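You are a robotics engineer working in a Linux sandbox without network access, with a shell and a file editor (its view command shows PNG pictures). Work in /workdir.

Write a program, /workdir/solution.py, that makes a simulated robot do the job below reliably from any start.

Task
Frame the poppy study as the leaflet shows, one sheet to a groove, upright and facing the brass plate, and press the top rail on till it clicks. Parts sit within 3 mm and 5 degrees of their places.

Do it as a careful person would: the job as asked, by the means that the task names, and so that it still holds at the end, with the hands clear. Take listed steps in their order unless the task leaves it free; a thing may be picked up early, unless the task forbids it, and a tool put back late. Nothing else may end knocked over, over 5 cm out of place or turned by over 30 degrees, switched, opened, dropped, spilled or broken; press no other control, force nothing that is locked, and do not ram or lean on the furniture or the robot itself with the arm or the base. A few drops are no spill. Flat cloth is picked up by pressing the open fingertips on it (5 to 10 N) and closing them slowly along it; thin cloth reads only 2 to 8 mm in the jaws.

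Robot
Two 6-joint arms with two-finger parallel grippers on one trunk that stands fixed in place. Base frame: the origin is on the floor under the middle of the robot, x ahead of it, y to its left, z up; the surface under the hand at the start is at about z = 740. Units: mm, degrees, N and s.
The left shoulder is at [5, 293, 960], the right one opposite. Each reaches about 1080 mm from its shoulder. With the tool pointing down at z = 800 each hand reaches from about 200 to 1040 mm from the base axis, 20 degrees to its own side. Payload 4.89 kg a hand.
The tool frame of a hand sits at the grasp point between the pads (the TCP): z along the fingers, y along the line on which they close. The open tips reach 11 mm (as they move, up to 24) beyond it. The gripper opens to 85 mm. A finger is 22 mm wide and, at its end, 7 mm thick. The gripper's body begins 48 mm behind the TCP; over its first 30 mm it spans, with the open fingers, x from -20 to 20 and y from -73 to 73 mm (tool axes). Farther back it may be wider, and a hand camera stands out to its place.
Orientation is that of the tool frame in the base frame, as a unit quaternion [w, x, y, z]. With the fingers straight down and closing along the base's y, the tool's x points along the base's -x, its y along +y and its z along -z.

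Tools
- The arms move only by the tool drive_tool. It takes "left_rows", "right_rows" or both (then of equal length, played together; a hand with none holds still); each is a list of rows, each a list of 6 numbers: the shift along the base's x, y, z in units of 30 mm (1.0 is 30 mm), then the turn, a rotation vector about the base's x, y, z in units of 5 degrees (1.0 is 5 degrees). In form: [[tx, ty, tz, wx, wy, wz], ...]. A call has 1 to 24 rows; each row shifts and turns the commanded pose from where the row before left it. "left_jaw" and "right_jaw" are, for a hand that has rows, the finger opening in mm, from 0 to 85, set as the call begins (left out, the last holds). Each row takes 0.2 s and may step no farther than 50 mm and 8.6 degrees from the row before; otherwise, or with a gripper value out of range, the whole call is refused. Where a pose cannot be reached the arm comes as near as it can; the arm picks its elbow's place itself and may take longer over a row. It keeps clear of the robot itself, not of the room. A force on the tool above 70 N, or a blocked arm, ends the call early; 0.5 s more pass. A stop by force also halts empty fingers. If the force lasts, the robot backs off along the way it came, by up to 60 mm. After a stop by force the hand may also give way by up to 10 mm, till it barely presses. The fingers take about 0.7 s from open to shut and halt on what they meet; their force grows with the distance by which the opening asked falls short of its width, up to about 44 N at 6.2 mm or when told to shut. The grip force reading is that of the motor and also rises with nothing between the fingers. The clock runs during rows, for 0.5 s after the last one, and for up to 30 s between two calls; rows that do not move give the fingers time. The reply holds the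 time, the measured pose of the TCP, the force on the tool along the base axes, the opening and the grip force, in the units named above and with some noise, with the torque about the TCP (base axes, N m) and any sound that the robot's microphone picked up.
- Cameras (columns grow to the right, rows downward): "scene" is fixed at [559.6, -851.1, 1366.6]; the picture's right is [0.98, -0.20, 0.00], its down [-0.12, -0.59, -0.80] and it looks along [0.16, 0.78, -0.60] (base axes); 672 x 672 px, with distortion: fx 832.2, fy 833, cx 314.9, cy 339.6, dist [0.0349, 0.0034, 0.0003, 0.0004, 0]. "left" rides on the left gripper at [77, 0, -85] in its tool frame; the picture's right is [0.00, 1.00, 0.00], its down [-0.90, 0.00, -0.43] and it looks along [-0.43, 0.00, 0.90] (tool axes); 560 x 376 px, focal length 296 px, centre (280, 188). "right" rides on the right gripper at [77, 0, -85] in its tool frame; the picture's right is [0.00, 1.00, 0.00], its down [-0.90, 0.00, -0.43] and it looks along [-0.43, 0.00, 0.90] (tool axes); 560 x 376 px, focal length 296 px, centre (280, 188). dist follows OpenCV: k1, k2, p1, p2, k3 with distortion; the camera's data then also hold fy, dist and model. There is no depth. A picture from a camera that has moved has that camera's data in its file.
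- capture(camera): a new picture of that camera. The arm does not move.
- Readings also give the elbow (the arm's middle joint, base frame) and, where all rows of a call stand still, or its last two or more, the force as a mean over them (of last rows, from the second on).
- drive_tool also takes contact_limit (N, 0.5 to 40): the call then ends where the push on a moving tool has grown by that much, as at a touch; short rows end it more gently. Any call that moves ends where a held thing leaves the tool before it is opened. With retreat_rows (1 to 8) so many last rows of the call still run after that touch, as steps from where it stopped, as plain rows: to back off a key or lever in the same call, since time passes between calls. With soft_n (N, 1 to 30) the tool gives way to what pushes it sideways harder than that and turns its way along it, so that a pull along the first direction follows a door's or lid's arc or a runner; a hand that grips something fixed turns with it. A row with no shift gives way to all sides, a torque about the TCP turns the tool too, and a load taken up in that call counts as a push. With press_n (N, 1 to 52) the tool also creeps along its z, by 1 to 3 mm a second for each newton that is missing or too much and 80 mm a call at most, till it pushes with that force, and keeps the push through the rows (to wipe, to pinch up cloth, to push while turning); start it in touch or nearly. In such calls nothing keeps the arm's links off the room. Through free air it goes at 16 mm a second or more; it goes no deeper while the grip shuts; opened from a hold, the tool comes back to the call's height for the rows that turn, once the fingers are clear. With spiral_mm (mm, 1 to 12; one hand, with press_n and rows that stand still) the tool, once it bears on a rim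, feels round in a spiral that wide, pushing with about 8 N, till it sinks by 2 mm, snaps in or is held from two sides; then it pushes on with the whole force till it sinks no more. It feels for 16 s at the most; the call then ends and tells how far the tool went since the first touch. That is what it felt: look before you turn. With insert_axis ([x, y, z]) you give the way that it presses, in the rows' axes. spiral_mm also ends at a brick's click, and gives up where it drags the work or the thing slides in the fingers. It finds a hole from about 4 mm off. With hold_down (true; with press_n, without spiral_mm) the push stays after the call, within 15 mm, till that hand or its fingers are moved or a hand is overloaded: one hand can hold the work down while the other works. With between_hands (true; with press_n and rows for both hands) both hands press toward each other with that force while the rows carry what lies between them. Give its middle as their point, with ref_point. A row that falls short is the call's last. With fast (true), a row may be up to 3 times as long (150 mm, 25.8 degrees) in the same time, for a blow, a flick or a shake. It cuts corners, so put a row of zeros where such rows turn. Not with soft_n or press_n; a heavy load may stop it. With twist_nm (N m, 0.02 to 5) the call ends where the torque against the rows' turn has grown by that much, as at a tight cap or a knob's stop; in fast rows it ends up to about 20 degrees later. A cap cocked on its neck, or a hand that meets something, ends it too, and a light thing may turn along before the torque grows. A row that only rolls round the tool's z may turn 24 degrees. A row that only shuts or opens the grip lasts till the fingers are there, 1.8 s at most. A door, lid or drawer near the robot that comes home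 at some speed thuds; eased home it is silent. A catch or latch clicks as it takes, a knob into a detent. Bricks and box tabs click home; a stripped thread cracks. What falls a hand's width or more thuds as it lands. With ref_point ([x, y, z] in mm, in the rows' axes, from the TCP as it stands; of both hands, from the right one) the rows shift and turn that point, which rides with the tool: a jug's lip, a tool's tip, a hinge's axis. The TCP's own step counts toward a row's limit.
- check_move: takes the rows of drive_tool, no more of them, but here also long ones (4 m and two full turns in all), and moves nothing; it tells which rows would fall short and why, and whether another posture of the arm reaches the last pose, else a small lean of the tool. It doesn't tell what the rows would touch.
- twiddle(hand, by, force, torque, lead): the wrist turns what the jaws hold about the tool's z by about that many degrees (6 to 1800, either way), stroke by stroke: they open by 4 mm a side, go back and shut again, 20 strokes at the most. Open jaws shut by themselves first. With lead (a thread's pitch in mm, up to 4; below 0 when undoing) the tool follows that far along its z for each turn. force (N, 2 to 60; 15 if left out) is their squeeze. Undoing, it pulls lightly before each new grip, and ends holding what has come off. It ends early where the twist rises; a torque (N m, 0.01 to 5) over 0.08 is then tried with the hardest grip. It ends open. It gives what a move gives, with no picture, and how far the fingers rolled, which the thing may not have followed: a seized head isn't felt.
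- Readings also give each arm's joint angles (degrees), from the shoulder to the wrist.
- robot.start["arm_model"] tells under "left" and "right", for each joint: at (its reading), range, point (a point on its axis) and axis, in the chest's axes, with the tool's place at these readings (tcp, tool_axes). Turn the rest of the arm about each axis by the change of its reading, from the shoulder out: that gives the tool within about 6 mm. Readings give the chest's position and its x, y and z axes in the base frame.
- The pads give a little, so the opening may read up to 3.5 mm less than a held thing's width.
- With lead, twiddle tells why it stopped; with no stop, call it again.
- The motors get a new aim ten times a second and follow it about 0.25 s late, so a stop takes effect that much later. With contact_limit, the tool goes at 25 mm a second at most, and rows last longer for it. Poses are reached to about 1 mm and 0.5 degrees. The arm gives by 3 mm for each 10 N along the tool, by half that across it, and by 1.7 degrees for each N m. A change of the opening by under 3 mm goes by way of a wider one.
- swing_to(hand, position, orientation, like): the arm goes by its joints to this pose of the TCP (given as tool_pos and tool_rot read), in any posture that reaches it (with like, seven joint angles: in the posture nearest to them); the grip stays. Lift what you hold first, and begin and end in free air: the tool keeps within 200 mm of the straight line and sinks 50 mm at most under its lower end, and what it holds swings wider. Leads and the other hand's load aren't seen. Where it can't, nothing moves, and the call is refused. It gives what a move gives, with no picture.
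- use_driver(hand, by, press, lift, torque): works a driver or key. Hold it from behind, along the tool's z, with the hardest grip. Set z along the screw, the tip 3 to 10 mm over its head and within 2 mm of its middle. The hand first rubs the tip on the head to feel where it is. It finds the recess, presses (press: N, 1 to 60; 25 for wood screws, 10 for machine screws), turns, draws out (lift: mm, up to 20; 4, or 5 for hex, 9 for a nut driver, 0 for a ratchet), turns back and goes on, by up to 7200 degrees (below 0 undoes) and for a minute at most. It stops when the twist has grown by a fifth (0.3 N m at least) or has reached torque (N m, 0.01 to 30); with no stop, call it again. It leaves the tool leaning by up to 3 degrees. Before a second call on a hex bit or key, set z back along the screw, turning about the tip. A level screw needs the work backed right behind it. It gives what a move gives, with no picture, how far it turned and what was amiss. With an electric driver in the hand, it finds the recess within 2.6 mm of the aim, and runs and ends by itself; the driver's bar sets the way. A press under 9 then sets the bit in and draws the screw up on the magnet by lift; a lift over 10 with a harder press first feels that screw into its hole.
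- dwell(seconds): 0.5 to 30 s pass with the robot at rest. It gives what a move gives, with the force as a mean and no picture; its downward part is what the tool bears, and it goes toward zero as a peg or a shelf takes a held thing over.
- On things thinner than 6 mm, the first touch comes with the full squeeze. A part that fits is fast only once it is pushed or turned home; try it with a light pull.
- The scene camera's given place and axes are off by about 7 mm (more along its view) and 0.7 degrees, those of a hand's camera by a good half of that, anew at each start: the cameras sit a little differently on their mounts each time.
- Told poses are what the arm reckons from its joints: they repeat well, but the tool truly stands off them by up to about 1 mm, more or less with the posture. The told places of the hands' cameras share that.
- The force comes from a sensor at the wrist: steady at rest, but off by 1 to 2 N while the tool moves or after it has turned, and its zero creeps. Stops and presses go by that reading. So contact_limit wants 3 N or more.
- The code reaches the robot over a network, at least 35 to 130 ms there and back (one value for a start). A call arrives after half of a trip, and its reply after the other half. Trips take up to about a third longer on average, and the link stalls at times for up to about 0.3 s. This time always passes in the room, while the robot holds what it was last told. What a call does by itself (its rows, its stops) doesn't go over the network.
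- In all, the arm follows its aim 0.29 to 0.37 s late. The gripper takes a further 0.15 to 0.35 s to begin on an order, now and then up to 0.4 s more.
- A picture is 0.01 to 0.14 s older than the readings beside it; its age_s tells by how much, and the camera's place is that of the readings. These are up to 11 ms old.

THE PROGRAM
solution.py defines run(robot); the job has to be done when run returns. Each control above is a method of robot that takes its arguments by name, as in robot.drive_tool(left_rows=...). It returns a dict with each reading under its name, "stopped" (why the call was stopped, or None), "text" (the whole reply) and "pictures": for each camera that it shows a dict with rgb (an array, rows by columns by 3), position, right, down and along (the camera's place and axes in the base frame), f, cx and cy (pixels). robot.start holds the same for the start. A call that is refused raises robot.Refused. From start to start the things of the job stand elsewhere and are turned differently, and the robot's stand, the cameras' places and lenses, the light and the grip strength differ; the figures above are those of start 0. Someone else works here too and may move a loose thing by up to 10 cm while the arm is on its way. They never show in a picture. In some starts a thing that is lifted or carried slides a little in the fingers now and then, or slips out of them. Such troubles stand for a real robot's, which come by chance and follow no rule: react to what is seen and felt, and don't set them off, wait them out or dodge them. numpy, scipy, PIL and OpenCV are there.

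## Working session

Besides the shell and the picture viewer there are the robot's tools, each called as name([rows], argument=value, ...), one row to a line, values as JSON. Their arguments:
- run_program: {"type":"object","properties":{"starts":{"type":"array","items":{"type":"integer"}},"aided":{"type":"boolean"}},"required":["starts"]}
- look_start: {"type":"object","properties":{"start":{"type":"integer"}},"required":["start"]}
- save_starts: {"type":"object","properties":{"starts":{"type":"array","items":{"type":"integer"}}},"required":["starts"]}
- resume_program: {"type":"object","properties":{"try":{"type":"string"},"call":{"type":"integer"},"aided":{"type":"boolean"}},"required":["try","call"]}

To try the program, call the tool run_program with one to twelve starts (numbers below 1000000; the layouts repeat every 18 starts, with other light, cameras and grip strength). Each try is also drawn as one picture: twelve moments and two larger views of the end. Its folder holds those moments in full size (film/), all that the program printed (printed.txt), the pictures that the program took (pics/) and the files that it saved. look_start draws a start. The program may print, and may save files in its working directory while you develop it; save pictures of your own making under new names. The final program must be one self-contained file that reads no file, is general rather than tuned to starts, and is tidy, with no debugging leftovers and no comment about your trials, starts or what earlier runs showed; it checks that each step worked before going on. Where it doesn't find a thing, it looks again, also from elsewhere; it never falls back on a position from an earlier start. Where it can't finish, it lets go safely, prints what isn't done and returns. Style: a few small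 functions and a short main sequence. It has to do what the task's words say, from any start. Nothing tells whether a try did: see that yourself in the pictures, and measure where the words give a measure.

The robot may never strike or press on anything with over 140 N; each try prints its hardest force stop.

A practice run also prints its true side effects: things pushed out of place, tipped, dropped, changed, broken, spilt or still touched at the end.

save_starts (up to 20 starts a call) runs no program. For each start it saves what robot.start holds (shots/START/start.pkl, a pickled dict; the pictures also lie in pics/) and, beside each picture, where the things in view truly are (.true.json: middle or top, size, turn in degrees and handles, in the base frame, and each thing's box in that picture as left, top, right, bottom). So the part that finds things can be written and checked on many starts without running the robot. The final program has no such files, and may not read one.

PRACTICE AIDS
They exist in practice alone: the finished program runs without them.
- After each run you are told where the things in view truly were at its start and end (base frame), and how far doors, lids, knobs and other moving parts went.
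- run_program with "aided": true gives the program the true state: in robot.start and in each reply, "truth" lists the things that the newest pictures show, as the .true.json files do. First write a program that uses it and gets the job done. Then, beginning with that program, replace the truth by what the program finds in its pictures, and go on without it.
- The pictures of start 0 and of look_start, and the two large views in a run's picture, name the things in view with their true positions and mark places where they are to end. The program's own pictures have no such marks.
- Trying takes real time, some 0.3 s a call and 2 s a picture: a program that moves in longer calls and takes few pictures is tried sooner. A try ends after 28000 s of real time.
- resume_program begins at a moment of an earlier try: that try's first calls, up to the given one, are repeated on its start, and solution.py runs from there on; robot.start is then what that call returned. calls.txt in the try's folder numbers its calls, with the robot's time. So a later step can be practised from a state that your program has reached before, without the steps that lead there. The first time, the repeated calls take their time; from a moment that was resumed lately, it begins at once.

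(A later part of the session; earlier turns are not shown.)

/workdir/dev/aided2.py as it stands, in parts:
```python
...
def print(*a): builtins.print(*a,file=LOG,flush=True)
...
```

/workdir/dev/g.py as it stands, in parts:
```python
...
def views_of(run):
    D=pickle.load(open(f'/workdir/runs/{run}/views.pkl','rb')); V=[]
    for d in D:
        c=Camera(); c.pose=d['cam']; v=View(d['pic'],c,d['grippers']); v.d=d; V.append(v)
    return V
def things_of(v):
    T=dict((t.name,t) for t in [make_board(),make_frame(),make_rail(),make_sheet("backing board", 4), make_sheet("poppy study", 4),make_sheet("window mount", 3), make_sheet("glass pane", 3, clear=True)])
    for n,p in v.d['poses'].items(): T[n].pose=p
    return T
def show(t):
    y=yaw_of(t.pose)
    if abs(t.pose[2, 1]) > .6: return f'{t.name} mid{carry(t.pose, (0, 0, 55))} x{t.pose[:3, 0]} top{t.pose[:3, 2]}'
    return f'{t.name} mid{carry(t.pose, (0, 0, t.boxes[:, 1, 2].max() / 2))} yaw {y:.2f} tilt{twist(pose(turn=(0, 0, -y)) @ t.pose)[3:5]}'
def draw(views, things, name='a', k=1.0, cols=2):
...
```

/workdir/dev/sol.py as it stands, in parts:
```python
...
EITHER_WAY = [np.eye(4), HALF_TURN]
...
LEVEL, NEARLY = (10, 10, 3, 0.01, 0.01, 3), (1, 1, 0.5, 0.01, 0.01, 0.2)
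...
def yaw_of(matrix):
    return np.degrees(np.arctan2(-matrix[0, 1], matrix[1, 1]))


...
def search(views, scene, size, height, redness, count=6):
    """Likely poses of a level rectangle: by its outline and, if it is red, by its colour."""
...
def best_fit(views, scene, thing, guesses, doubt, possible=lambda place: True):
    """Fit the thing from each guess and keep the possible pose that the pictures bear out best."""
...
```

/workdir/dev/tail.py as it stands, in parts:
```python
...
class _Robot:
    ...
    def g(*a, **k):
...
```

run_program(starts=[42,43,44,45,46,47,48,49,50,51,52,53], aided=true)

```text
start 42: the program ran to its end; ended at 26 s after 14 calls; force stops 0; side effects: none; picture: runs/027_start42/film.png
truly, at the start (base frame, mm): box frame middle [721.0, -234.0, 822.0], turned -88.0 degrees; glass pane middle [629.0, -32.0, 803.0], turned -88.0 degrees; window mount middle [756.0, -438.0, 803.0], turned -88.0 degrees; poppy study middle [642.0, -442.0, 803.0], turned -88.0 degrees; backing board middle [739.0, -29.0, 803.0], turned -88.0 degrees; top rail middle [552.0, -164.0, 757.0], turned -102.0 degrees; framing board middle [681.0, -236.0, 753.0], turned -88.0 degrees; frame leaflet middle [961.0, -299.0, 873.0], turned -86.0 degrees
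truly, at the end (base frame, mm): box frame middle [721.0, -234.0, 822.0], turned -88.0 degrees; glass pane middle [629.0, -32.0, 803.0], turned -88.0 degrees; window mount middle [756.0, -438.0, 803.0], turned -88.0 degrees; poppy study middle [642.0, -442.0, 803.0], turned -88.0 degrees; backing board middle [739.0, -29.0, 803.0], turned -88.0 degrees; top rail middle [552.0, -164.0, 757.0], turned -102.0 degrees; framing board middle [681.0, -236.0, 753.0], turned -88.0 degrees; yellow painting shirt middle [671.0, 385.0, 764.0], its own corners (two of the hem, then the upper outer ends) [[647.0, 412.0, 741.0], [634.0, 364.0, 742.0], [696.0, 294.0, 741.0], [576.0, 463.0, 743.0]], the middle of its top edge [674.0, 426.0, 741.0], 25% lying open
Stopped: the framing board is not to be seen. Not fitted: backing board, poppy study, window mount, glass pane, top rail.

start 43: the program ran to its end; ended at 25 s after 14 calls; force stops 0; side effects: none; picture: runs/027_start43/film.png
truly, at the start (base frame, mm): box frame middle [772.0, -250.0, 822.0], turned -90.0 degrees; glass pane middle [687.0, -45.0, 803.0], turned -90.0 degrees; window mount middle [801.0, -455.0, 803.0], turned -90.0 degrees; poppy study middle [687.0, -455.0, 803.0], turned -90.0 degrees; backing board middle [797.0, -45.0, 803.0], turned -90.0 degrees; top rail middle [612.0, -182.0, 757.0], turned -70.0 degrees; framing board middle [732.0, -250.0, 753.0], turned -90.0 degrees
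truly, at the end (base frame, mm): box frame middle [772.0, -250.0, 822.0], turned -90.0 degrees; glass pane middle [687.0, -45.0, 803.0], turned -90.0 degrees; window mount middle [801.0, -455.0, 803.0], turned -90.0 degrees; poppy study middle [687.0, -455.0, 803.0], turned -90.0 degrees; backing board middle [797.0, -45.0, 803.0], turned -90.0 degrees; top rail middle [612.0, -182.0, 757.0], turned -70.0 degrees; framing board middle [732.0, -250.0, 753.0], turned -90.0 degrees; yellow painting shirt middle [721.0, 385.0, 764.0], its own corners (two of the hem, then the upper outer ends) [[697.0, 412.0, 741.0], [684.0, 365.0, 742.0], [746.0, 294.0, 741.0], [626.0, 463.0, 743.0]], the middle of its top edge [724.0, 426.0, 741.0], 25% lying open
Stopped: the framing board is not to be seen. Not fitted: backing board, poppy study, window mount, glass pane, top rail.

start 44: the program ran to its end; ended at 27 s after 14 calls; force stops 0; side effects: none; picture: runs/027_start44/film.png
truly, at the start (base frame, mm): box frame middle [724.0, -307.0, 822.0], turned -90.0 degrees; glass pane middle [638.0, -103.0, 803.0], turned -90.0 degrees; window mount middle [755.0, -512.0, 803.0], turned -90.0 degrees; poppy study middle [641.0, -513.0, 803.0], turned -90.0 degrees; backing board middle [748.0, -102.0, 803.0], turned -90.0 degrees; top rail middle [563.0, -326.0, 757.0], turned -78.0 degrees; framing board middle [684.0, -308.0, 753.0], turned -90.0 degrees
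truly, at the end (base frame, mm): box frame middle [724.0, -307.0, 822.0], turned -90.0 degrees; glass pane middle [638.0, -103.0, 803.0], turned -90.0 degrees; window mount middle [755.0, -512.0, 803.0], turned -90.0 degrees; poppy study middle [641.0, -513.0, 803.0], turned -90.0 degrees; backing board middle [748.0, -102.0, 803.0], turned -90.0 degrees; top rail middle [563.0, -326.0, 757.0], turned -78.0 degrees; framing board middle [684.0, -308.0, 753.0], turned -90.0 degrees; yellow painting shirt middle [671.0, 335.0, 764.0], its own corners (two of the hem, then the upper outer ends) [[647.0, 362.0, 741.0], [634.0, 314.0, 742.0], [696.0, 244.0, 741.0], [576.0, 413.0, 743.0]], the middle of its top edge [674.0, 376.0, 741.0], 25% lying open
Stopped: the framing board is not to be seen. Not fitted: backing board, poppy study, window mount, glass pane, top rail.

start 45: the program ran to its end; ended at 25 s after 14 calls; force stops 0; side effects: none; picture: runs/027_start45/film.png
truly, at the start (base frame, mm): box frame middle [797.0, -268.0, 822.0], turned 90.0 degrees; glass pane middle [648.0, -51.0, 803.0], turned -90.0 degrees; window mount middle [763.0, -461.0, 803.0], turned -90.0 degrees; poppy study middle [649.0, -461.0, 803.0], turned -90.0 degrees; backing board middle [758.0, -51.0, 803.0], turned -90.0 degrees; top rail middle [579.0, -196.0, 757.0], turned 100.0 degrees; framing board middle [693.0, -256.0, 753.0], turned -90.0 degrees
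truly, at the end (base frame, mm): box frame middle [797.0, -268.0, 822.0], turned 90.0 degrees; glass pane middle [648.0, -51.0, 803.0], turned -90.0 degrees; window mount middle [763.0, -461.0, 803.0], turned -90.0 degrees; poppy study middle [649.0, -461.0, 803.0], turned -90.0 degrees; backing board middle [758.0, -51.0, 803.0], turned -90.0 degrees; top rail middle [579.0, -196.0, 757.0], turned 100.0 degrees; framing board middle [693.0, -256.0, 753.0], turned -90.0 degrees; yellow painting shirt middle [671.0, 385.0, 764.0], its own corners (two of the hem, then the upper outer ends) [[647.0, 412.0, 741.0], [634.0, 364.0, 742.0], [696.0, 294.0, 741.0], [576.0, 463.0, 743.0]], the middle of its top edge [674.0, 426.0, 741.0], 25% lying open
Stopped: the framing board is not to be seen. Not fitted: backing board, poppy study, window mount, glass pane, top rail.

start 46: the program ran to its end; ended at 313 s after 187 calls; force stops 0; side effects: none; picture: runs/027_start46/film.png
truly, at the start (base frame, mm): box frame middle [718.0, -330.0, 822.0], turned -87.0 degrees; glass pane middle [624.0, -129.0, 803.0], turned -87.0 degrees; window mount middle [756.0, -533.0, 803.0], turned -87.0 degrees; poppy study middle [643.0, -538.0, 803.0], turned -87.0 degrees; backing board middle [734.0, -124.0, 803.0], turned -87.0 degrees; top rail middle [572.0, -249.0, 757.0], turned -93.0 degrees; framing board middle [678.0, -332.0, 753.0], turned -87.0 degrees
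truly, at the end (base frame, mm): box frame middle [719.0, -330.0, 822.0], turned -87.0 degrees; glass pane middle [705.0, -331.0, 830.0], turned -87.0 degrees; window mount middle [715.0, -330.0, 830.0], turned -87.0 degrees; poppy study middle [724.0, -330.0, 830.0], turned -87.0 degrees; top rail middle [719.0, -330.0, 896.0], turned -87.0 degrees; framing board middle [678.0, -332.0, 753.0], turned -87.0 degrees; frame leaflet middle [965.0, -373.0, 873.0], turned -88.0 degrees
The study is framed and the top rail has clicked on.

start 47: the program ran to its end; ended at 305 s after 187 calls; force stops 0; side effects: none; picture: runs/027_start47/film.png
truly, at the start (base frame, mm): box frame middle [703.0, -281.0, 822.0], turned -173.0 degrees; glass pane middle [645.0, -69.0, 803.0], turned -89.0 degrees; window mount middle [765.0, -477.0, 803.0], turned -89.0 degrees; poppy study middle [651.0, -479.0, 803.0], turned -89.0 degrees; backing board middle [755.0, -67.0, 803.0], turned -89.0 degrees; top rail middle [553.0, -111.0, 756.0], turned 93.0 degrees; framing board middle [693.0, -273.0, 753.0], turned -89.0 degrees
truly, at the end (base frame, mm): box frame middle [704.0, -281.0, 822.0], turned -173.0 degrees; glass pane middle [702.0, -268.0, 830.0], turned -174.0 degrees; window mount middle [704.0, -276.0, 830.0], turned -173.0 degrees; poppy study middle [705.0, -286.0, 830.0], turned -173.0 degrees; top rail middle [704.0, -281.0, 896.0], turned -173.0 degrees; framing board middle [693.0, -273.0, 753.0], turned -89.0 degrees; frame leaflet middle [992.0, -372.0, 873.0], turned -99.0 degrees
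The study is framed and the top rail has clicked on.

start 48: the program ran to its end; ended at 263 s after 164 calls; force stops 0; side effects: none; picture: runs/027_start48/film.png
truly, at the start (base frame, mm): box frame middle [774.0, -234.0, 822.0], turned -88.0 degrees; glass pane middle [682.0, -32.0, 803.0], turned -88.0 degrees; window mount middle [810.0, -438.0, 803.0], turned -88.0 degrees; poppy study middle [697.0, -442.0, 803.0], turned -88.0 degrees; backing board middle [792.0, -28.0, 803.0], turned -88.0 degrees; top rail middle [599.0, -250.0, 757.0], turned -74.0 degrees; framing board middle [734.0, -235.0, 753.0], turned -88.0 degrees
truly, at the end (base frame, mm): box frame middle [774.0, -234.0, 822.0], turned -88.0 degrees; glass pane middle [761.0, -235.0, 830.0], turned -88.0 degrees; window mount middle [770.0, -234.0, 830.0], turned -88.0 degrees; poppy study middle [779.0, -234.0, 830.0], turned -88.0 degrees; top rail middle [774.0, -234.0, 896.0], turned -88.0 degrees; framing board middle [734.0, -235.0, 753.0], turned -88.0 degrees; frame leaflet middle [1050.0, -305.0, 873.0], turned -106.0 degrees
The study is framed and the top rail has clicked on.

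start 49: the program ran to its end; ended at 281 s after 164 calls; force stops 0; side effects: none; picture: runs/027_start49/film.png
truly, at the start (base frame, mm): box frame middle [722.0, -250.0, 822.0], turned -90.0 degrees; glass pane middle [637.0, -45.0, 803.0], turned -90.0 degrees; window mount middle [751.0, -455.0, 803.0], turned -90.0 degrees; poppy study middle [637.0, -455.0, 803.0], turned -90.0 degrees; backing board middle [747.0, -45.0, 803.0], turned -90.0 degrees; top rail middle [557.0, -383.0, 757.0], turned 109.0 degrees; yellow painting shirt middle [671.0, 385.0, 764.0], its own corners (two of the hem, then the upper outer ends) [[647.0, 412.0, 741.0], [634.0, 364.0, 742.0], [696.0, 294.0, 741.0], [576.0, 463.0, 743.0]], the middle of its top edge [674.0, 426.0, 741.0], 25% lying open
truly, at the end (base frame, mm): box frame middle [722.0, -250.0, 822.0], turned -90.0 degrees; glass pane middle [709.0, -250.0, 830.0], turned -90.0 degrees; window mount middle [717.0, -250.0, 830.0], turned -90.0 degrees; poppy study middle [727.0, -250.0, 830.0], turned -90.0 degrees; top rail middle [722.0, -250.0, 896.0], turned 90.0 degrees; framing board middle [682.0, -250.0, 753.0], turned -90.0 degrees; frame leaflet middle [954.0, -184.0, 873.0], turned -98.0 degrees; yellow painting shirt middle [671.0, 385.0, 764.0], its own corners (two of the hem, then the upper outer ends) [[647.0, 412.0, 741.0], [634.0, 364.0, 742.0], [696.0, 294.0, 741.0], [576.0, 463.0, 743.0]], the middle of its top edge [674.0, 426.0, 741.0], 25% lying open
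The study is framed and the top rail has clicked on.

start 50: the program ran to its end; ended at 287 s after 177 calls; force stops 0; side effects: none; picture: runs/027_start50/film.png
truly, at the start (base frame, mm): box frame middle [722.0, -200.0, 822.0], turned -90.0 degrees; glass pane middle [637.0, 5.0, 803.0], turned -90.0 degrees; window mount middle [751.0, -405.0, 803.0], turned -90.0 degrees; poppy study middle [637.0, -405.0, 803.0], turned -90.0 degrees; backing board middle [747.0, 5.0, 803.0], turned -90.0 degrees; top rail middle [574.0, -221.0, 757.0], turned 57.0 degrees; framing board middle [682.0, -200.0, 753.0], turned -90.0 degrees
truly, at the end (base frame, mm): box frame middle [722.0, -200.0, 822.0], turned -90.0 degrees; glass pane middle [709.0, -200.0, 830.0], turned -90.0 degrees; window mount middle [717.0, -200.0, 830.0], turned -90.0 degrees; poppy study middle [727.0, -200.0, 830.0], turned -90.0 degrees; backing board middle [736.0, -200.0, 830.0], turned -90.0 degrees; top rail middle [574.0, -222.0, 757.0], turned 57.0 degrees; framing board middle [682.0, -200.0, 753.0], turned -90.0 degrees; yellow painting shirt middle [671.0, 435.0, 764.0], its own corners (two of the hem, then the upper outer ends) [[647.0, 462.0, 741.0], [634.0, 414.0, 742.0], [696.0, 344.0, 741.0], [576.0, 513.0, 743.0]], the middle of its top edge [674.0, 476.0, 741.0], 25% lying open
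Stopped: the box frame is not to be seen. Not fitted: top rail.

start 51: the program ran to its end; ended at 281 s after 164 calls; force stops 0; side effects: none; picture: runs/027_start51/film.png
truly, at the start (base frame, mm): box frame middle [770.0, -236.0, 822.0], turned -88.0 degrees; glass pane middle [678.0, -35.0, 803.0], turned -88.0 degrees; window mount middle [806.0, -440.0, 803.0], turned -88.0 degrees; poppy study middle [693.0, -444.0, 803.0], turned -88.0 degrees; backing board middle [788.0, -30.0, 803.0], turned -88.0 degrees; top rail middle [630.0, -323.0, 757.0], turned 86.0 degrees; framing board middle [730.0, -238.0, 753.0], turned -88.0 degrees
truly, at the end (base frame, mm): box frame middle [770.0, -236.0, 822.0], turned -88.0 degrees; glass pane middle [757.0, -237.0, 830.0], turned -88.0 degrees; window mount middle [766.0, -236.0, 830.0], turned -88.0 degrees; poppy study middle [775.0, -236.0, 830.0], turned -88.0 degrees; top rail middle [770.0, -236.0, 896.0], turned 92.0 degrees; framing board middle [730.0, -238.0, 753.0], turned -88.0 degrees; frame leaflet middle [1030.0, -251.0, 873.0], turned -89.0 degrees; yellow painting shirt middle [721.0, 385.0, 764.0], its own corners (two of the hem, then the upper outer ends) [[697.0, 412.0, 741.0], [684.0, 365.0, 742.0], [746.0, 294.0, 741.0], [626.0, 463.0, 743.0]], the middle of its top edge [724.0, 426.0, 741.0], 25% lying open
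The study is framed and the top rail has clicked on.

start 52: the program ran to its end; ended at 27 s after 14 calls; force stops 0; side effects: none; picture: runs/027_start52/film.png
truly, at the start (base frame, mm): box frame middle [725.0, -235.0, 822.0], turned -88.0 degrees; glass pane middle [634.0, -32.0, 803.0], turned -88.0 degrees; window mount middle [759.0, -439.0, 803.0], turned -88.0 degrees; poppy study middle [645.0, -442.0, 803.0], turned -88.0 degrees; backing board middle [744.0, -29.0, 803.0], turned -88.0 degrees; top rail middle [605.0, -238.0, 757.0], turned -88.0 degrees; framing board middle [685.0, -236.0, 753.0], turned -88.0 degrees
truly, at the end (base frame, mm): box frame middle [725.0, -235.0, 822.0], turned -88.0 degrees; glass pane middle [634.0, -32.0, 803.0], turned -88.0 degrees; window mount middle [759.0, -439.0, 803.0], turned -88.0 degrees; poppy study middle [645.0, -442.0, 803.0], turned -88.0 degrees; backing board middle [744.0, -29.0, 803.0], turned -88.0 degrees; top rail middle [605.0, -238.0, 757.0], turned -88.0 degrees; framing board middle [685.0, -236.0, 753.0], turned -88.0 degrees; yellow painting shirt middle [671.0, 385.0, 764.0], its own corners (two of the hem, then the upper outer ends) [[647.0, 412.0, 741.0], [634.0, 364.0, 742.0], [696.0, 294.0, 741.0], [576.0, 463.0, 743.0]], the middle of its top edge [674.0, 426.0, 741.0], 25% lying open
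Stopped: the framing board is not to be seen. Not fitted: backing board, poppy study, window mount, glass pane, top rail.

start 53: the program ran to its end; ended at 282 s after 164 calls; force stops 0; side effects: none; picture: runs/027_start53/film.png
truly, at the start (base frame, mm): box frame middle [706.0, -384.0, 822.0], turned -15.0 degrees; glass pane middle [632.0, -151.0, 803.0], turned -88.0 degrees; window mount middle [758.0, -557.0, 803.0], turned -88.0 degrees; poppy study middle [645.0, -561.0, 803.0], turned -88.0 degrees; backing board middle [742.0, -147.0, 803.0], turned -88.0 degrees; top rail middle [537.0, -436.0, 755.0], turned 84.0 degrees; framing board middle [683.0, -354.0, 753.0], turned -88.0 degrees
truly, at the end (base frame, mm): box frame middle [706.0, -385.0, 822.0], turned -15.0 degrees; glass pane middle [703.0, -397.0, 830.0], turned -15.0 degrees; window mount middle [706.0, -389.0, 830.0], turned -15.0 degrees; poppy study middle [708.0, -380.0, 830.0], turned -15.0 degrees; backing board middle [710.0, -372.0, 830.0], turned -15.0 degrees; top rail middle [706.0, -385.0, 896.0], turned 165.0 degrees; framing board middle [683.0, -354.0, 753.0], turned -88.0 degrees; frame leaflet middle [953.0, -470.0, 873.0], turned -92.0 degrees; yellow painting shirt middle [671.0, 285.0, 764.0], its own corners (two of the hem, then the upper outer ends) [[647.0, 312.0, 741.0], [634.0, 264.0, 742.0], [696.0, 194.0, 741.0], [576.0, 363.0, 743.0]], the middle of its top edge [674.0, 326.0, 741.0], 25% lying open
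The study is framed and the top rail has clicked on.
```

```bash
cd /workdir && for s in 42 43 44 45 52 46 47; do echo $s; grep "best_fit.*framing" runs/027_start$s/log.txt | cut -c1-120; done; n=$(grep -n "== fit_rail" runs/027_start50/log.txt | head -1 | cut -d: -f1); tail -n +$n runs/027_start50/log.txt | grep "best_fit\|press_n\|STOP\|\* top\|!!\|misfit" | cut -c1-170; python3 - <<'EOF'
exec(open('/workdir/dev/g.py').read())
V=views_of('027_start42'); W=views_of('027_start44')
draw([V[0],V[1],W[0],W[1]],[])
EOF
```

```text
42
 best_fit [0, 1] 12 0.23 framing board mid[ 704.26 -235.34  760.8 ] yaw 95.51 tilt[-0. -0.]
 best_fit [1, 2] 12 0.38 framing board mid[ 695.02 -236.21  752.01] yaw -88.02 tilt[-0.  0.]
 best_fit [2, 3] 12 0.48 framing board mid[ 674.08 -238.92  758.78] yaw -88.06 tilt[-0. -0.]
 best_fit [3, 4] 12 0.28 framing board mid[ 713.36 -233.16  755.68] yaw 96.11 tilt[-0. -0.]
 best_fit [4, 5] 12 0.39 framing board mid[ 624.32 -238.07  752.12] yaw -89.69 tilt[-0. -0.]
43
 best_fit [0, 1] 12 0.22 framing board mid[ 701.07 -253.17  752.01] yaw -86.10 tilt[-0.  0.]
 best_fit [1, 2] 12 0.53 framing board mid[ 731.08 -255.06  752.01] yaw 89.94 tilt[0. 0.]
 best_fit [2, 3] 12 0.52 framing board mid[ 731.29 -254.38  753.02] yaw 89.87 tilt[ 0. -0.]
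 best_fit [3, 4] 12 0.59 framing board mid[ 731.47 -255.12  752.17] yaw 89.89 tilt[0. 0.]
 best_fit [4, 5] 12 0.46 framing board mid[ 730.89 -299.71  752.21] yaw -90.00 tilt[-0. -0.]
44
 best_fit [0, 1] 12 0.43 framing board mid[ 692.48 -338.24  753.85] yaw 90.22 tilt[-0.  0.]
 best_fit [1, 2] 12 0.39 framing board mid[ 674.75 -309.81  755.39] yaw -85.79 tilt[-0. -0.]
 best_fit [2, 3] 12 0.50 framing board mid[ 687.63 -350.08  757.39] yaw -89.91 tilt[-0. -0.]
 best_fit [3, 4] 12 0.46 framing board mid[ 679.01 -305.45  752.5 ] yaw -93.40 tilt[-0. -0.]
 best_fit [4, 5] 12 0.44 framing board mid[ 690.12 -305.67  755.82] yaw 90.30 tilt[ 0. -0.]
45
 best_fit [0, 1] 12 0.42 framing board mid[ 690.3  -231.52  754.18] yaw 90.24 tilt[0. 0.]
 best_fit [1, 2] 12 0.47 framing board mid[ 680.17 -263.2   755.13] yaw -87.46 tilt[-0.  0.]
 best_fit [2, 3] 12 0.56 framing board mid[ 685.34 -262.5   752.03] yaw -88.66 tilt[-0.  0.]
 best_fit [3, 4] 12 0.43 framing board mid[ 716.87 -261.33  753.03] yaw 92.05 tilt[-0.  0.]
 best_fit [4, 5] 12 0.39 framing board mid[ 687.46 -237.23  763.46] yaw 90.23 tilt[ 0. -0.]
52
 best_fit [0, 1] 12 0.57 framing board mid[ 681.31 -240.75  753.65] yaw 91.29 tilt[ 0. -0.]
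 best_fit [1, 2] 12 0.00 framing board mid[ 681.31 -240.75  753.65] yaw 91.29 tilt[ 0. -0.]
 best_fit [2, 3] 12 0.54 framing board mid[ 673.72 -247.1   760.67] yaw -88.46 tilt[ 0. -0.]
 best_fit [3, 4] 12 0.34 framing board mid[ 678.61 -216.65  753.97] yaw 92.13 tilt[ 0. -0.]
 best_fit [4, 5] 12 0.48 framing board mid[ 678.5  -238.09  758.56] yaw 91.33 tilt[ 0. -0.]
46
 best_fit [0, 1] 12 0.87 framing board mid[ 677.3  -326.09  760.74] yaw -87.72 tilt[0. 0.]
47
 best_fit [0, 1] 12 0.29 framing board mid[ 671.61 -278.09  756.94] yaw -84.45 tilt[0. 0.]
 best_fit [1, 2] 12 0.39 framing board mid[ 726.1  -274.37  752.38] yaw 91.71 tilt[-0.  0.]
 best_fit [2, 3] 12 0.61 framing board mid[ 688.18 -275.11  752.57] yaw -89.94 tilt[ 0. -0.]
  best_fit [36, 37] 12 0.94 box frame mid[ 722.92 -200.39  816.8 ] yaw -90.00 tilt[0. 0.]
  best_fit [38, 39] 18 0.99 top rail mid[ 574.62 -221.81  759.3 ] yaw -123.39 tilt[-0.84  0.09]
  best_fit [40, 41] 3 0.99 top rail mid[ 574.82 -221.81  757.37] yaw -123.42 tilt[-0.63 -0.16]
  best_fit [42] 1 0.97 top rail mid[ 574.58 -221.65  757.06] yaw -123.35 tilt[-0.63 -0.16]
        * top rail ([575.0, -221.0, 757.0], 57.0, 0, [748.0, 767.0])
        * top rail ([575.0, -221.0, 927.0], 57.0, 0, [918.0, 937.0])
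         * top rail ([575.0, -221.0, 1020.0], 57.0, 0, [1011.0, 1030.0])
         * top rail ([723.0, -199.0, 1019.0], 90.0, 1, [1009.0, 1030.0])
         * top rail ([723.0, -200.0, 935.0], 90.0, 1, [925.0, 945.0])
    best_fit [43] 9 0.72 top rail mid[ 723.56 -200.97  934.44] yaw -89.78 tilt[0.17 0.4 ]
         * top rail ([723.0, -200.0, 924.0], 90.0, 1, [914.0, 934.0])
         * top rail ([724.0, -200.0, 909.0], 90.0, 0, [899.0, 919.0])
    best_fit [45] 9 0.85 top rail mid[ 724.88 -200.54  907.82] yaw -90.33 tilt[ 0.09 -0.57]
         * top rail ([723.0, -201.0, 909.0], 90.0, 1, [899.0, 919.0])
  #158 251.0 r [723.4, -201.1, 919.5] 90.0 F [-0.7, 0.7, 0.0] gap 44.1 23.9 {'contact_limit': 6} STOP  the force on the tool changed by as much as  
        * top rail ([723.0, -200.0, 904.0], 90.0, 1, [895.0, 914.0])
       * top rail ([722.0, -201.0, 905.0], 90.0, 1, [895.0, 915.0])
       * top rail ([723.0, -201.0, 1019.0], 90.0, 1, [1009.0, 1029.0])
       * top rail ([658.0, -201.0, 1105.0], 0.0, 7, [1083.0, 1127.0])
       * top rail ([759.0, -200.0, 1104.0], 0.0, 7, [1083.0, 1126.0])
 best_fit [47, 48] 12 0.45 box frame mid[ 950.78 -409.09  816.26] yaw -113.18 tilt[ 0. -0.]
       * top rail ([708.0, -391.0, 1105.0], 0.0, 7, [1084.0, 1126.0])
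       * top rail ([708.0, -391.0, 1105.0], 0.0, 7, [1084.0, 1127.0])
 best_fit [48, 49] 12 0.00 box frame mid[ 950.78 -409.09  816.26] yaw -113.18 tilt[ 0. -0.]
       * top rail ([707.0, -80.0, 1104.0], 0.0, 7, [1082.0, 1126.0])
 best_fit [49, 50] 12 0.00 box frame mid[ 950.78 -409.09  816.26] yaw -113.18 tilt[ 0. -0.]
       * top rail ([759.0, -201.0, 1105.0], 1.0, 7, [1084.0, 1126.0])
 best_fit [50, 51] 12 0.38 box frame mid[ 963.78 -422.95  816.66] yaw -124.18 tilt[0. 0.]
       * top rail ([597.0, -201.0, 1105.0], 0.0, 7, [1083.0, 1127.0])
 best_fit [51, 52] 12 0.43 box frame mid[ 949.72 -408.57  816.9 ] yaw -113.77 tilt[0. 0.]
 !! fit_rail Failure('the box frame is not to be seen')
      * top rail ([575.0, -221.0, 1020.0], 57.0, 1, [1010.0, 1030.0])
      * top rail ([574.0, -221.0, 793.0], 57.0, 1, [783.0, 803.0])
      * top rail ([574.0, -222.0, 758.0], 57.0, 1, [748.0, 767.0])
      * top rail ([574.0, -222.0, 757.0], 57.0, 0, [748.0, 767.0])
```

View /workdir/v/a.png

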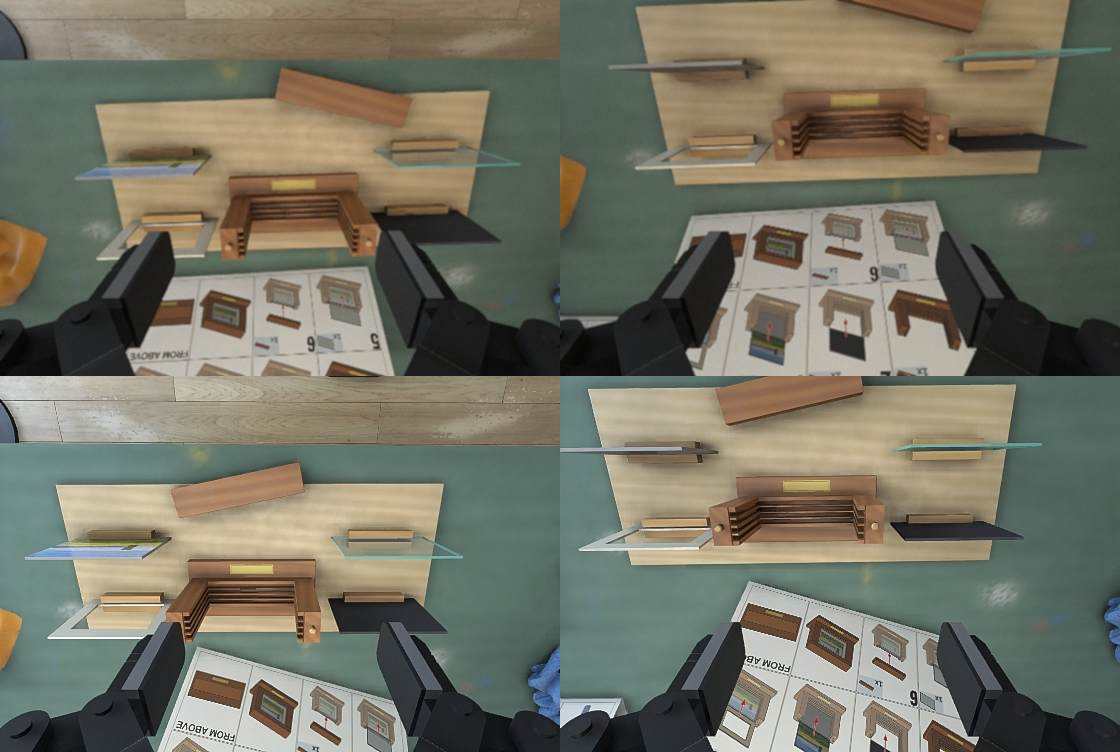

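```bash
cd /workdir && n=$(grep -n "== press_rail" runs/027_start50/log.txt | head -1 | cut -d: -f1); tail -n +$n runs/027_start50/log.txt | head -48 | grep "fit\|#\|\* " | cut -c1-170; python3 - <<'EOF'
exec(open('/workdir/dev/g.py').read())
V=views_of('027_start50')
T=things_of(V[45])
draw([V[45],V[46]],list(T.values()),k=1.5,cols=1)
print(V[45].d['truth']['box frame'])
EOF
```

```text
   #147 238.3 r [574.8, -222.1, 1035.7] 56.5 F [-0.1, 0.0, -1.4] gap 44.1 23.9   
         * top rail ([575.0, -221.0, 1020.0], 57.0, 0, [1011.0, 1030.0])
   #148 240.2 r [722.6, -199.4, 1034.6] 89.6 F [-0.6, -0.5, -2.4] gap 44.1 23.6   
         * top rail ([723.0, -199.0, 1019.0], 90.0, 1, [1009.0, 1030.0])
   #149 241.6 r [723.6, -200.7, 950.7] 90.1 F [-0.1, -0.2, -2.3] gap 44.1 23.6   
         * top rail ([723.0, -200.0, 935.0], 90.0, 1, [925.0, 945.0])
    #150 244.9 l [580.6, -133.9, 1050.9] -25.1 F [0.4, 1.7, -1.5] gap 85.3 0.1   
    fit [43] framing board mid[ 682.88 -201.09  756.66] yaw -89.92 tilt[-0. -0.] [0.96]
    fit [43] cam [-4.43  4.22  5.17  0.14  0.05  0.15]
    fit [43, 44] framing board mid[ 682.64 -201.05  756.28] yaw -89.98 tilt[-0. -0.] [0.95 0.39]
    fit [43, 44] box frame mid[ 723.9  -201.07  815.65] yaw -90.14 tilt[ 0. -0.] [0.79 0.  ]
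    fit [43, 44] cam [-4.53  4.13  5.09  0.18  0.02  0.18]
    best_fit [43] 9 0.72 top rail mid[ 723.56 -200.97  934.44] yaw -89.78 tilt[0.17 0.4 ]
    fit [43, 44] box frame mid[ 723.95 -201.03  815.8 ] yaw -90.14 tilt[ 0. -0.] [0.79 0.  ]
    fit [43, 44] top rail mid[ 723.47 -200.72  934.88] yaw -89.80 tilt[0.34 0.3 ] [0.72 0.67]
    fit [43, 44] cam [-4.67  4.32  4.78  0.16  0.06  0.17]
   #153 246.6 r [723.6, -200.6, 939.3] 89.6 F [-0.6, 0.0, -2.4] gap 44.1 24.1   
         * top rail ([723.0, -200.0, 924.0], 90.0, 1, [914.0, 934.0])
   #154 248.0 r [724.8, -200.7, 923.6] 89.6 F [0.2, -0.2, -0.9] gap 44.1 23.8 {'contact_limit': 5.0}  
         * top rail ([724.0, -200.0, 909.0], 90.0, 0, [899.0, 919.0])
    fit [45] framing board mid[ 682.64 -201.05  756.28] yaw -89.98 tilt[-0. -0.] [0.97]
    fit [45] cam [-4.14  3.8   4.99  0.1  -0.04  0.16]
    fit [45, 46] framing board mid[ 682.39 -201.05  756.17] yaw -90.01 tilt[-0. -0.] [0.96 0.38]
    fit [45, 46] box frame mid[ 723.8  -201.02  815.46] yaw -90.20 tilt[ 0. -0.] [0.79 0.  ]
    fit [45, 46] cam [-4.2   3.71  4.88  0.12 -0.05  0.17]
    best_fit [45] 9 0.85 top rail mid[ 724.88 -200.54  907.82] yaw -90.33 tilt[ 0.09 -0.57]
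    fit [45, 46] box frame mid[ 723.51 -200.98  815.44] yaw -90.21 tilt[ 0. -0.] [0.79 0.  ]
    fit [45, 46] top rail mid[ 724.67 -200.54  907.89] yaw -90.32 tilt[ 0.35 -0.55] [0.86 0.67]
    fit [45, 46] cam [-4.39  3.6   4.57  0.12 -0.04  0.19]
   #157 249.5 r [723.4, -201.7, 923.9] 90.2 F [0.1, 0.2, -1.1] gap 44.1 24.1   
         * top rail ([723.0, -201.0, 909.0], 90.0, 1, [899.0, 919.0])
  #158 251.0 r [723.4, -201.1, 919.5] 90.0 F [-0.7, 0.7, 0.0] gap 44.1 23.9 {'contact_limit': 6} STOP  the force on the tool changed by as much as  
        * top rail ([723.0, -200.0, 904.0], 90.0, 1, [895.0, 914.0])
 #159 254.2 l [449.6, 299.8, 1100.4] -0.2 F [0.1, -1.1, -0.1] gap 85.3 0.1   
       * top rail ([722.0, -201.0, 905.0], 90.0, 1, [895.0, 915.0])
([722.0, -200.0, 822.0], -90.0, 0, [748.0, 896.0])
```

View /workdir/v/a.png

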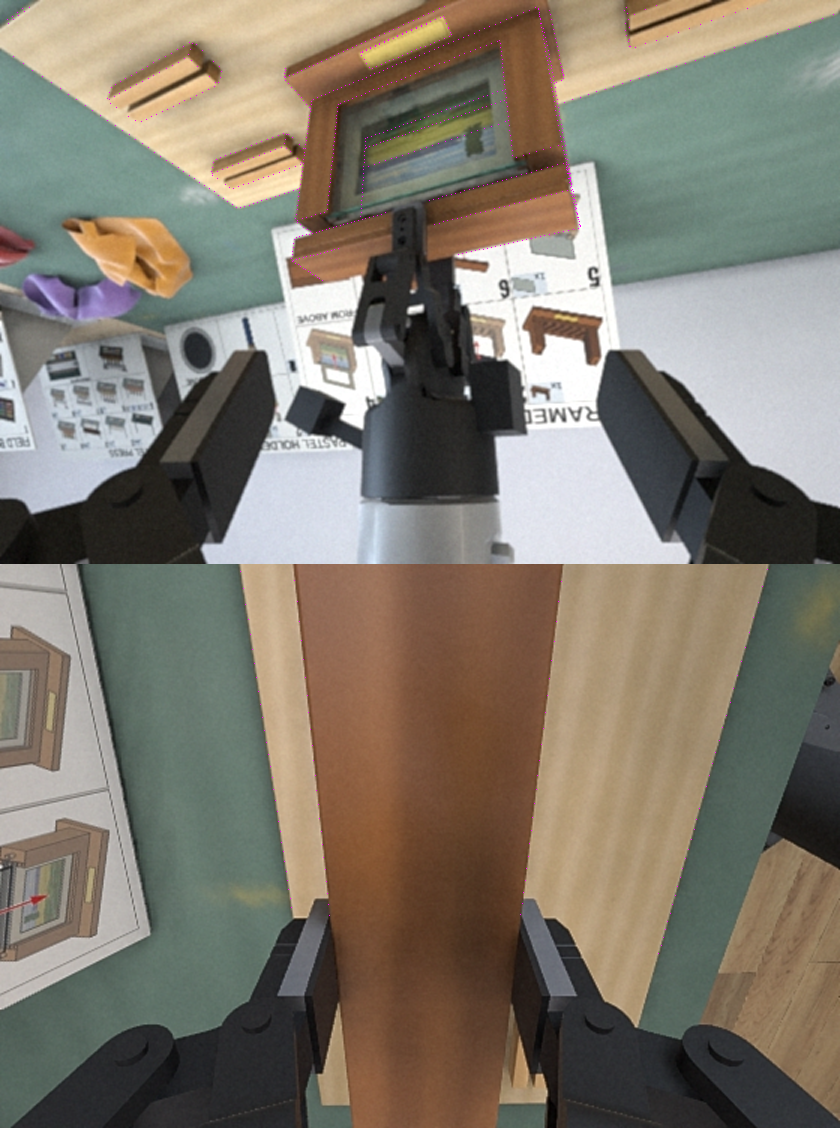

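```bash
cd /workdir && python3 - <<'EOF'
exec(open('/workdir/dev/g.py').read())
V=views_of('027_start50')
T=things_of(V[45]); b=T['framing board']; f=T['box frame']
for pair in ([V[48],V[49]],[V[49],V[50]]):
    g=search(pair,[],(210,100),14,0.23)
    print([ (x[:2,3].round(), round(yaw_of(x))) for x in g])
    print(best_fit(pair,[b],f,[p@l for p in g for l in EITHER_WAY],LEVEL), show(f))
draw([V[47],V[48],V[49],V[50]],[b,f])
EOF
```

```text
[(array([ 835., -737.]), -34), (array([ 850., -713.]), -32), (array([ 814., -725.]), -36), (array([ 820., -659.]), -120), (array([ 829., -701.]), -8), (array([ 775., -731.]), -122)]
0.2800751879699248 box frame mid[ 833.37 -742.73  816.87] yaw 146.84 tilt[-0. -0.]
[(array([ 835., -737.]), -34), (array([ 853., -713.]), -30), (array([ 814., -725.]), -36), (array([ 832., -701.]), -30), (array([ 778., -734.]), -120), (array([ 820., -659.]), -120)]
0.2800751879699248 box frame mid[ 833.37 -742.73  816.87] yaw 146.84 tilt[-0. -0.]
```

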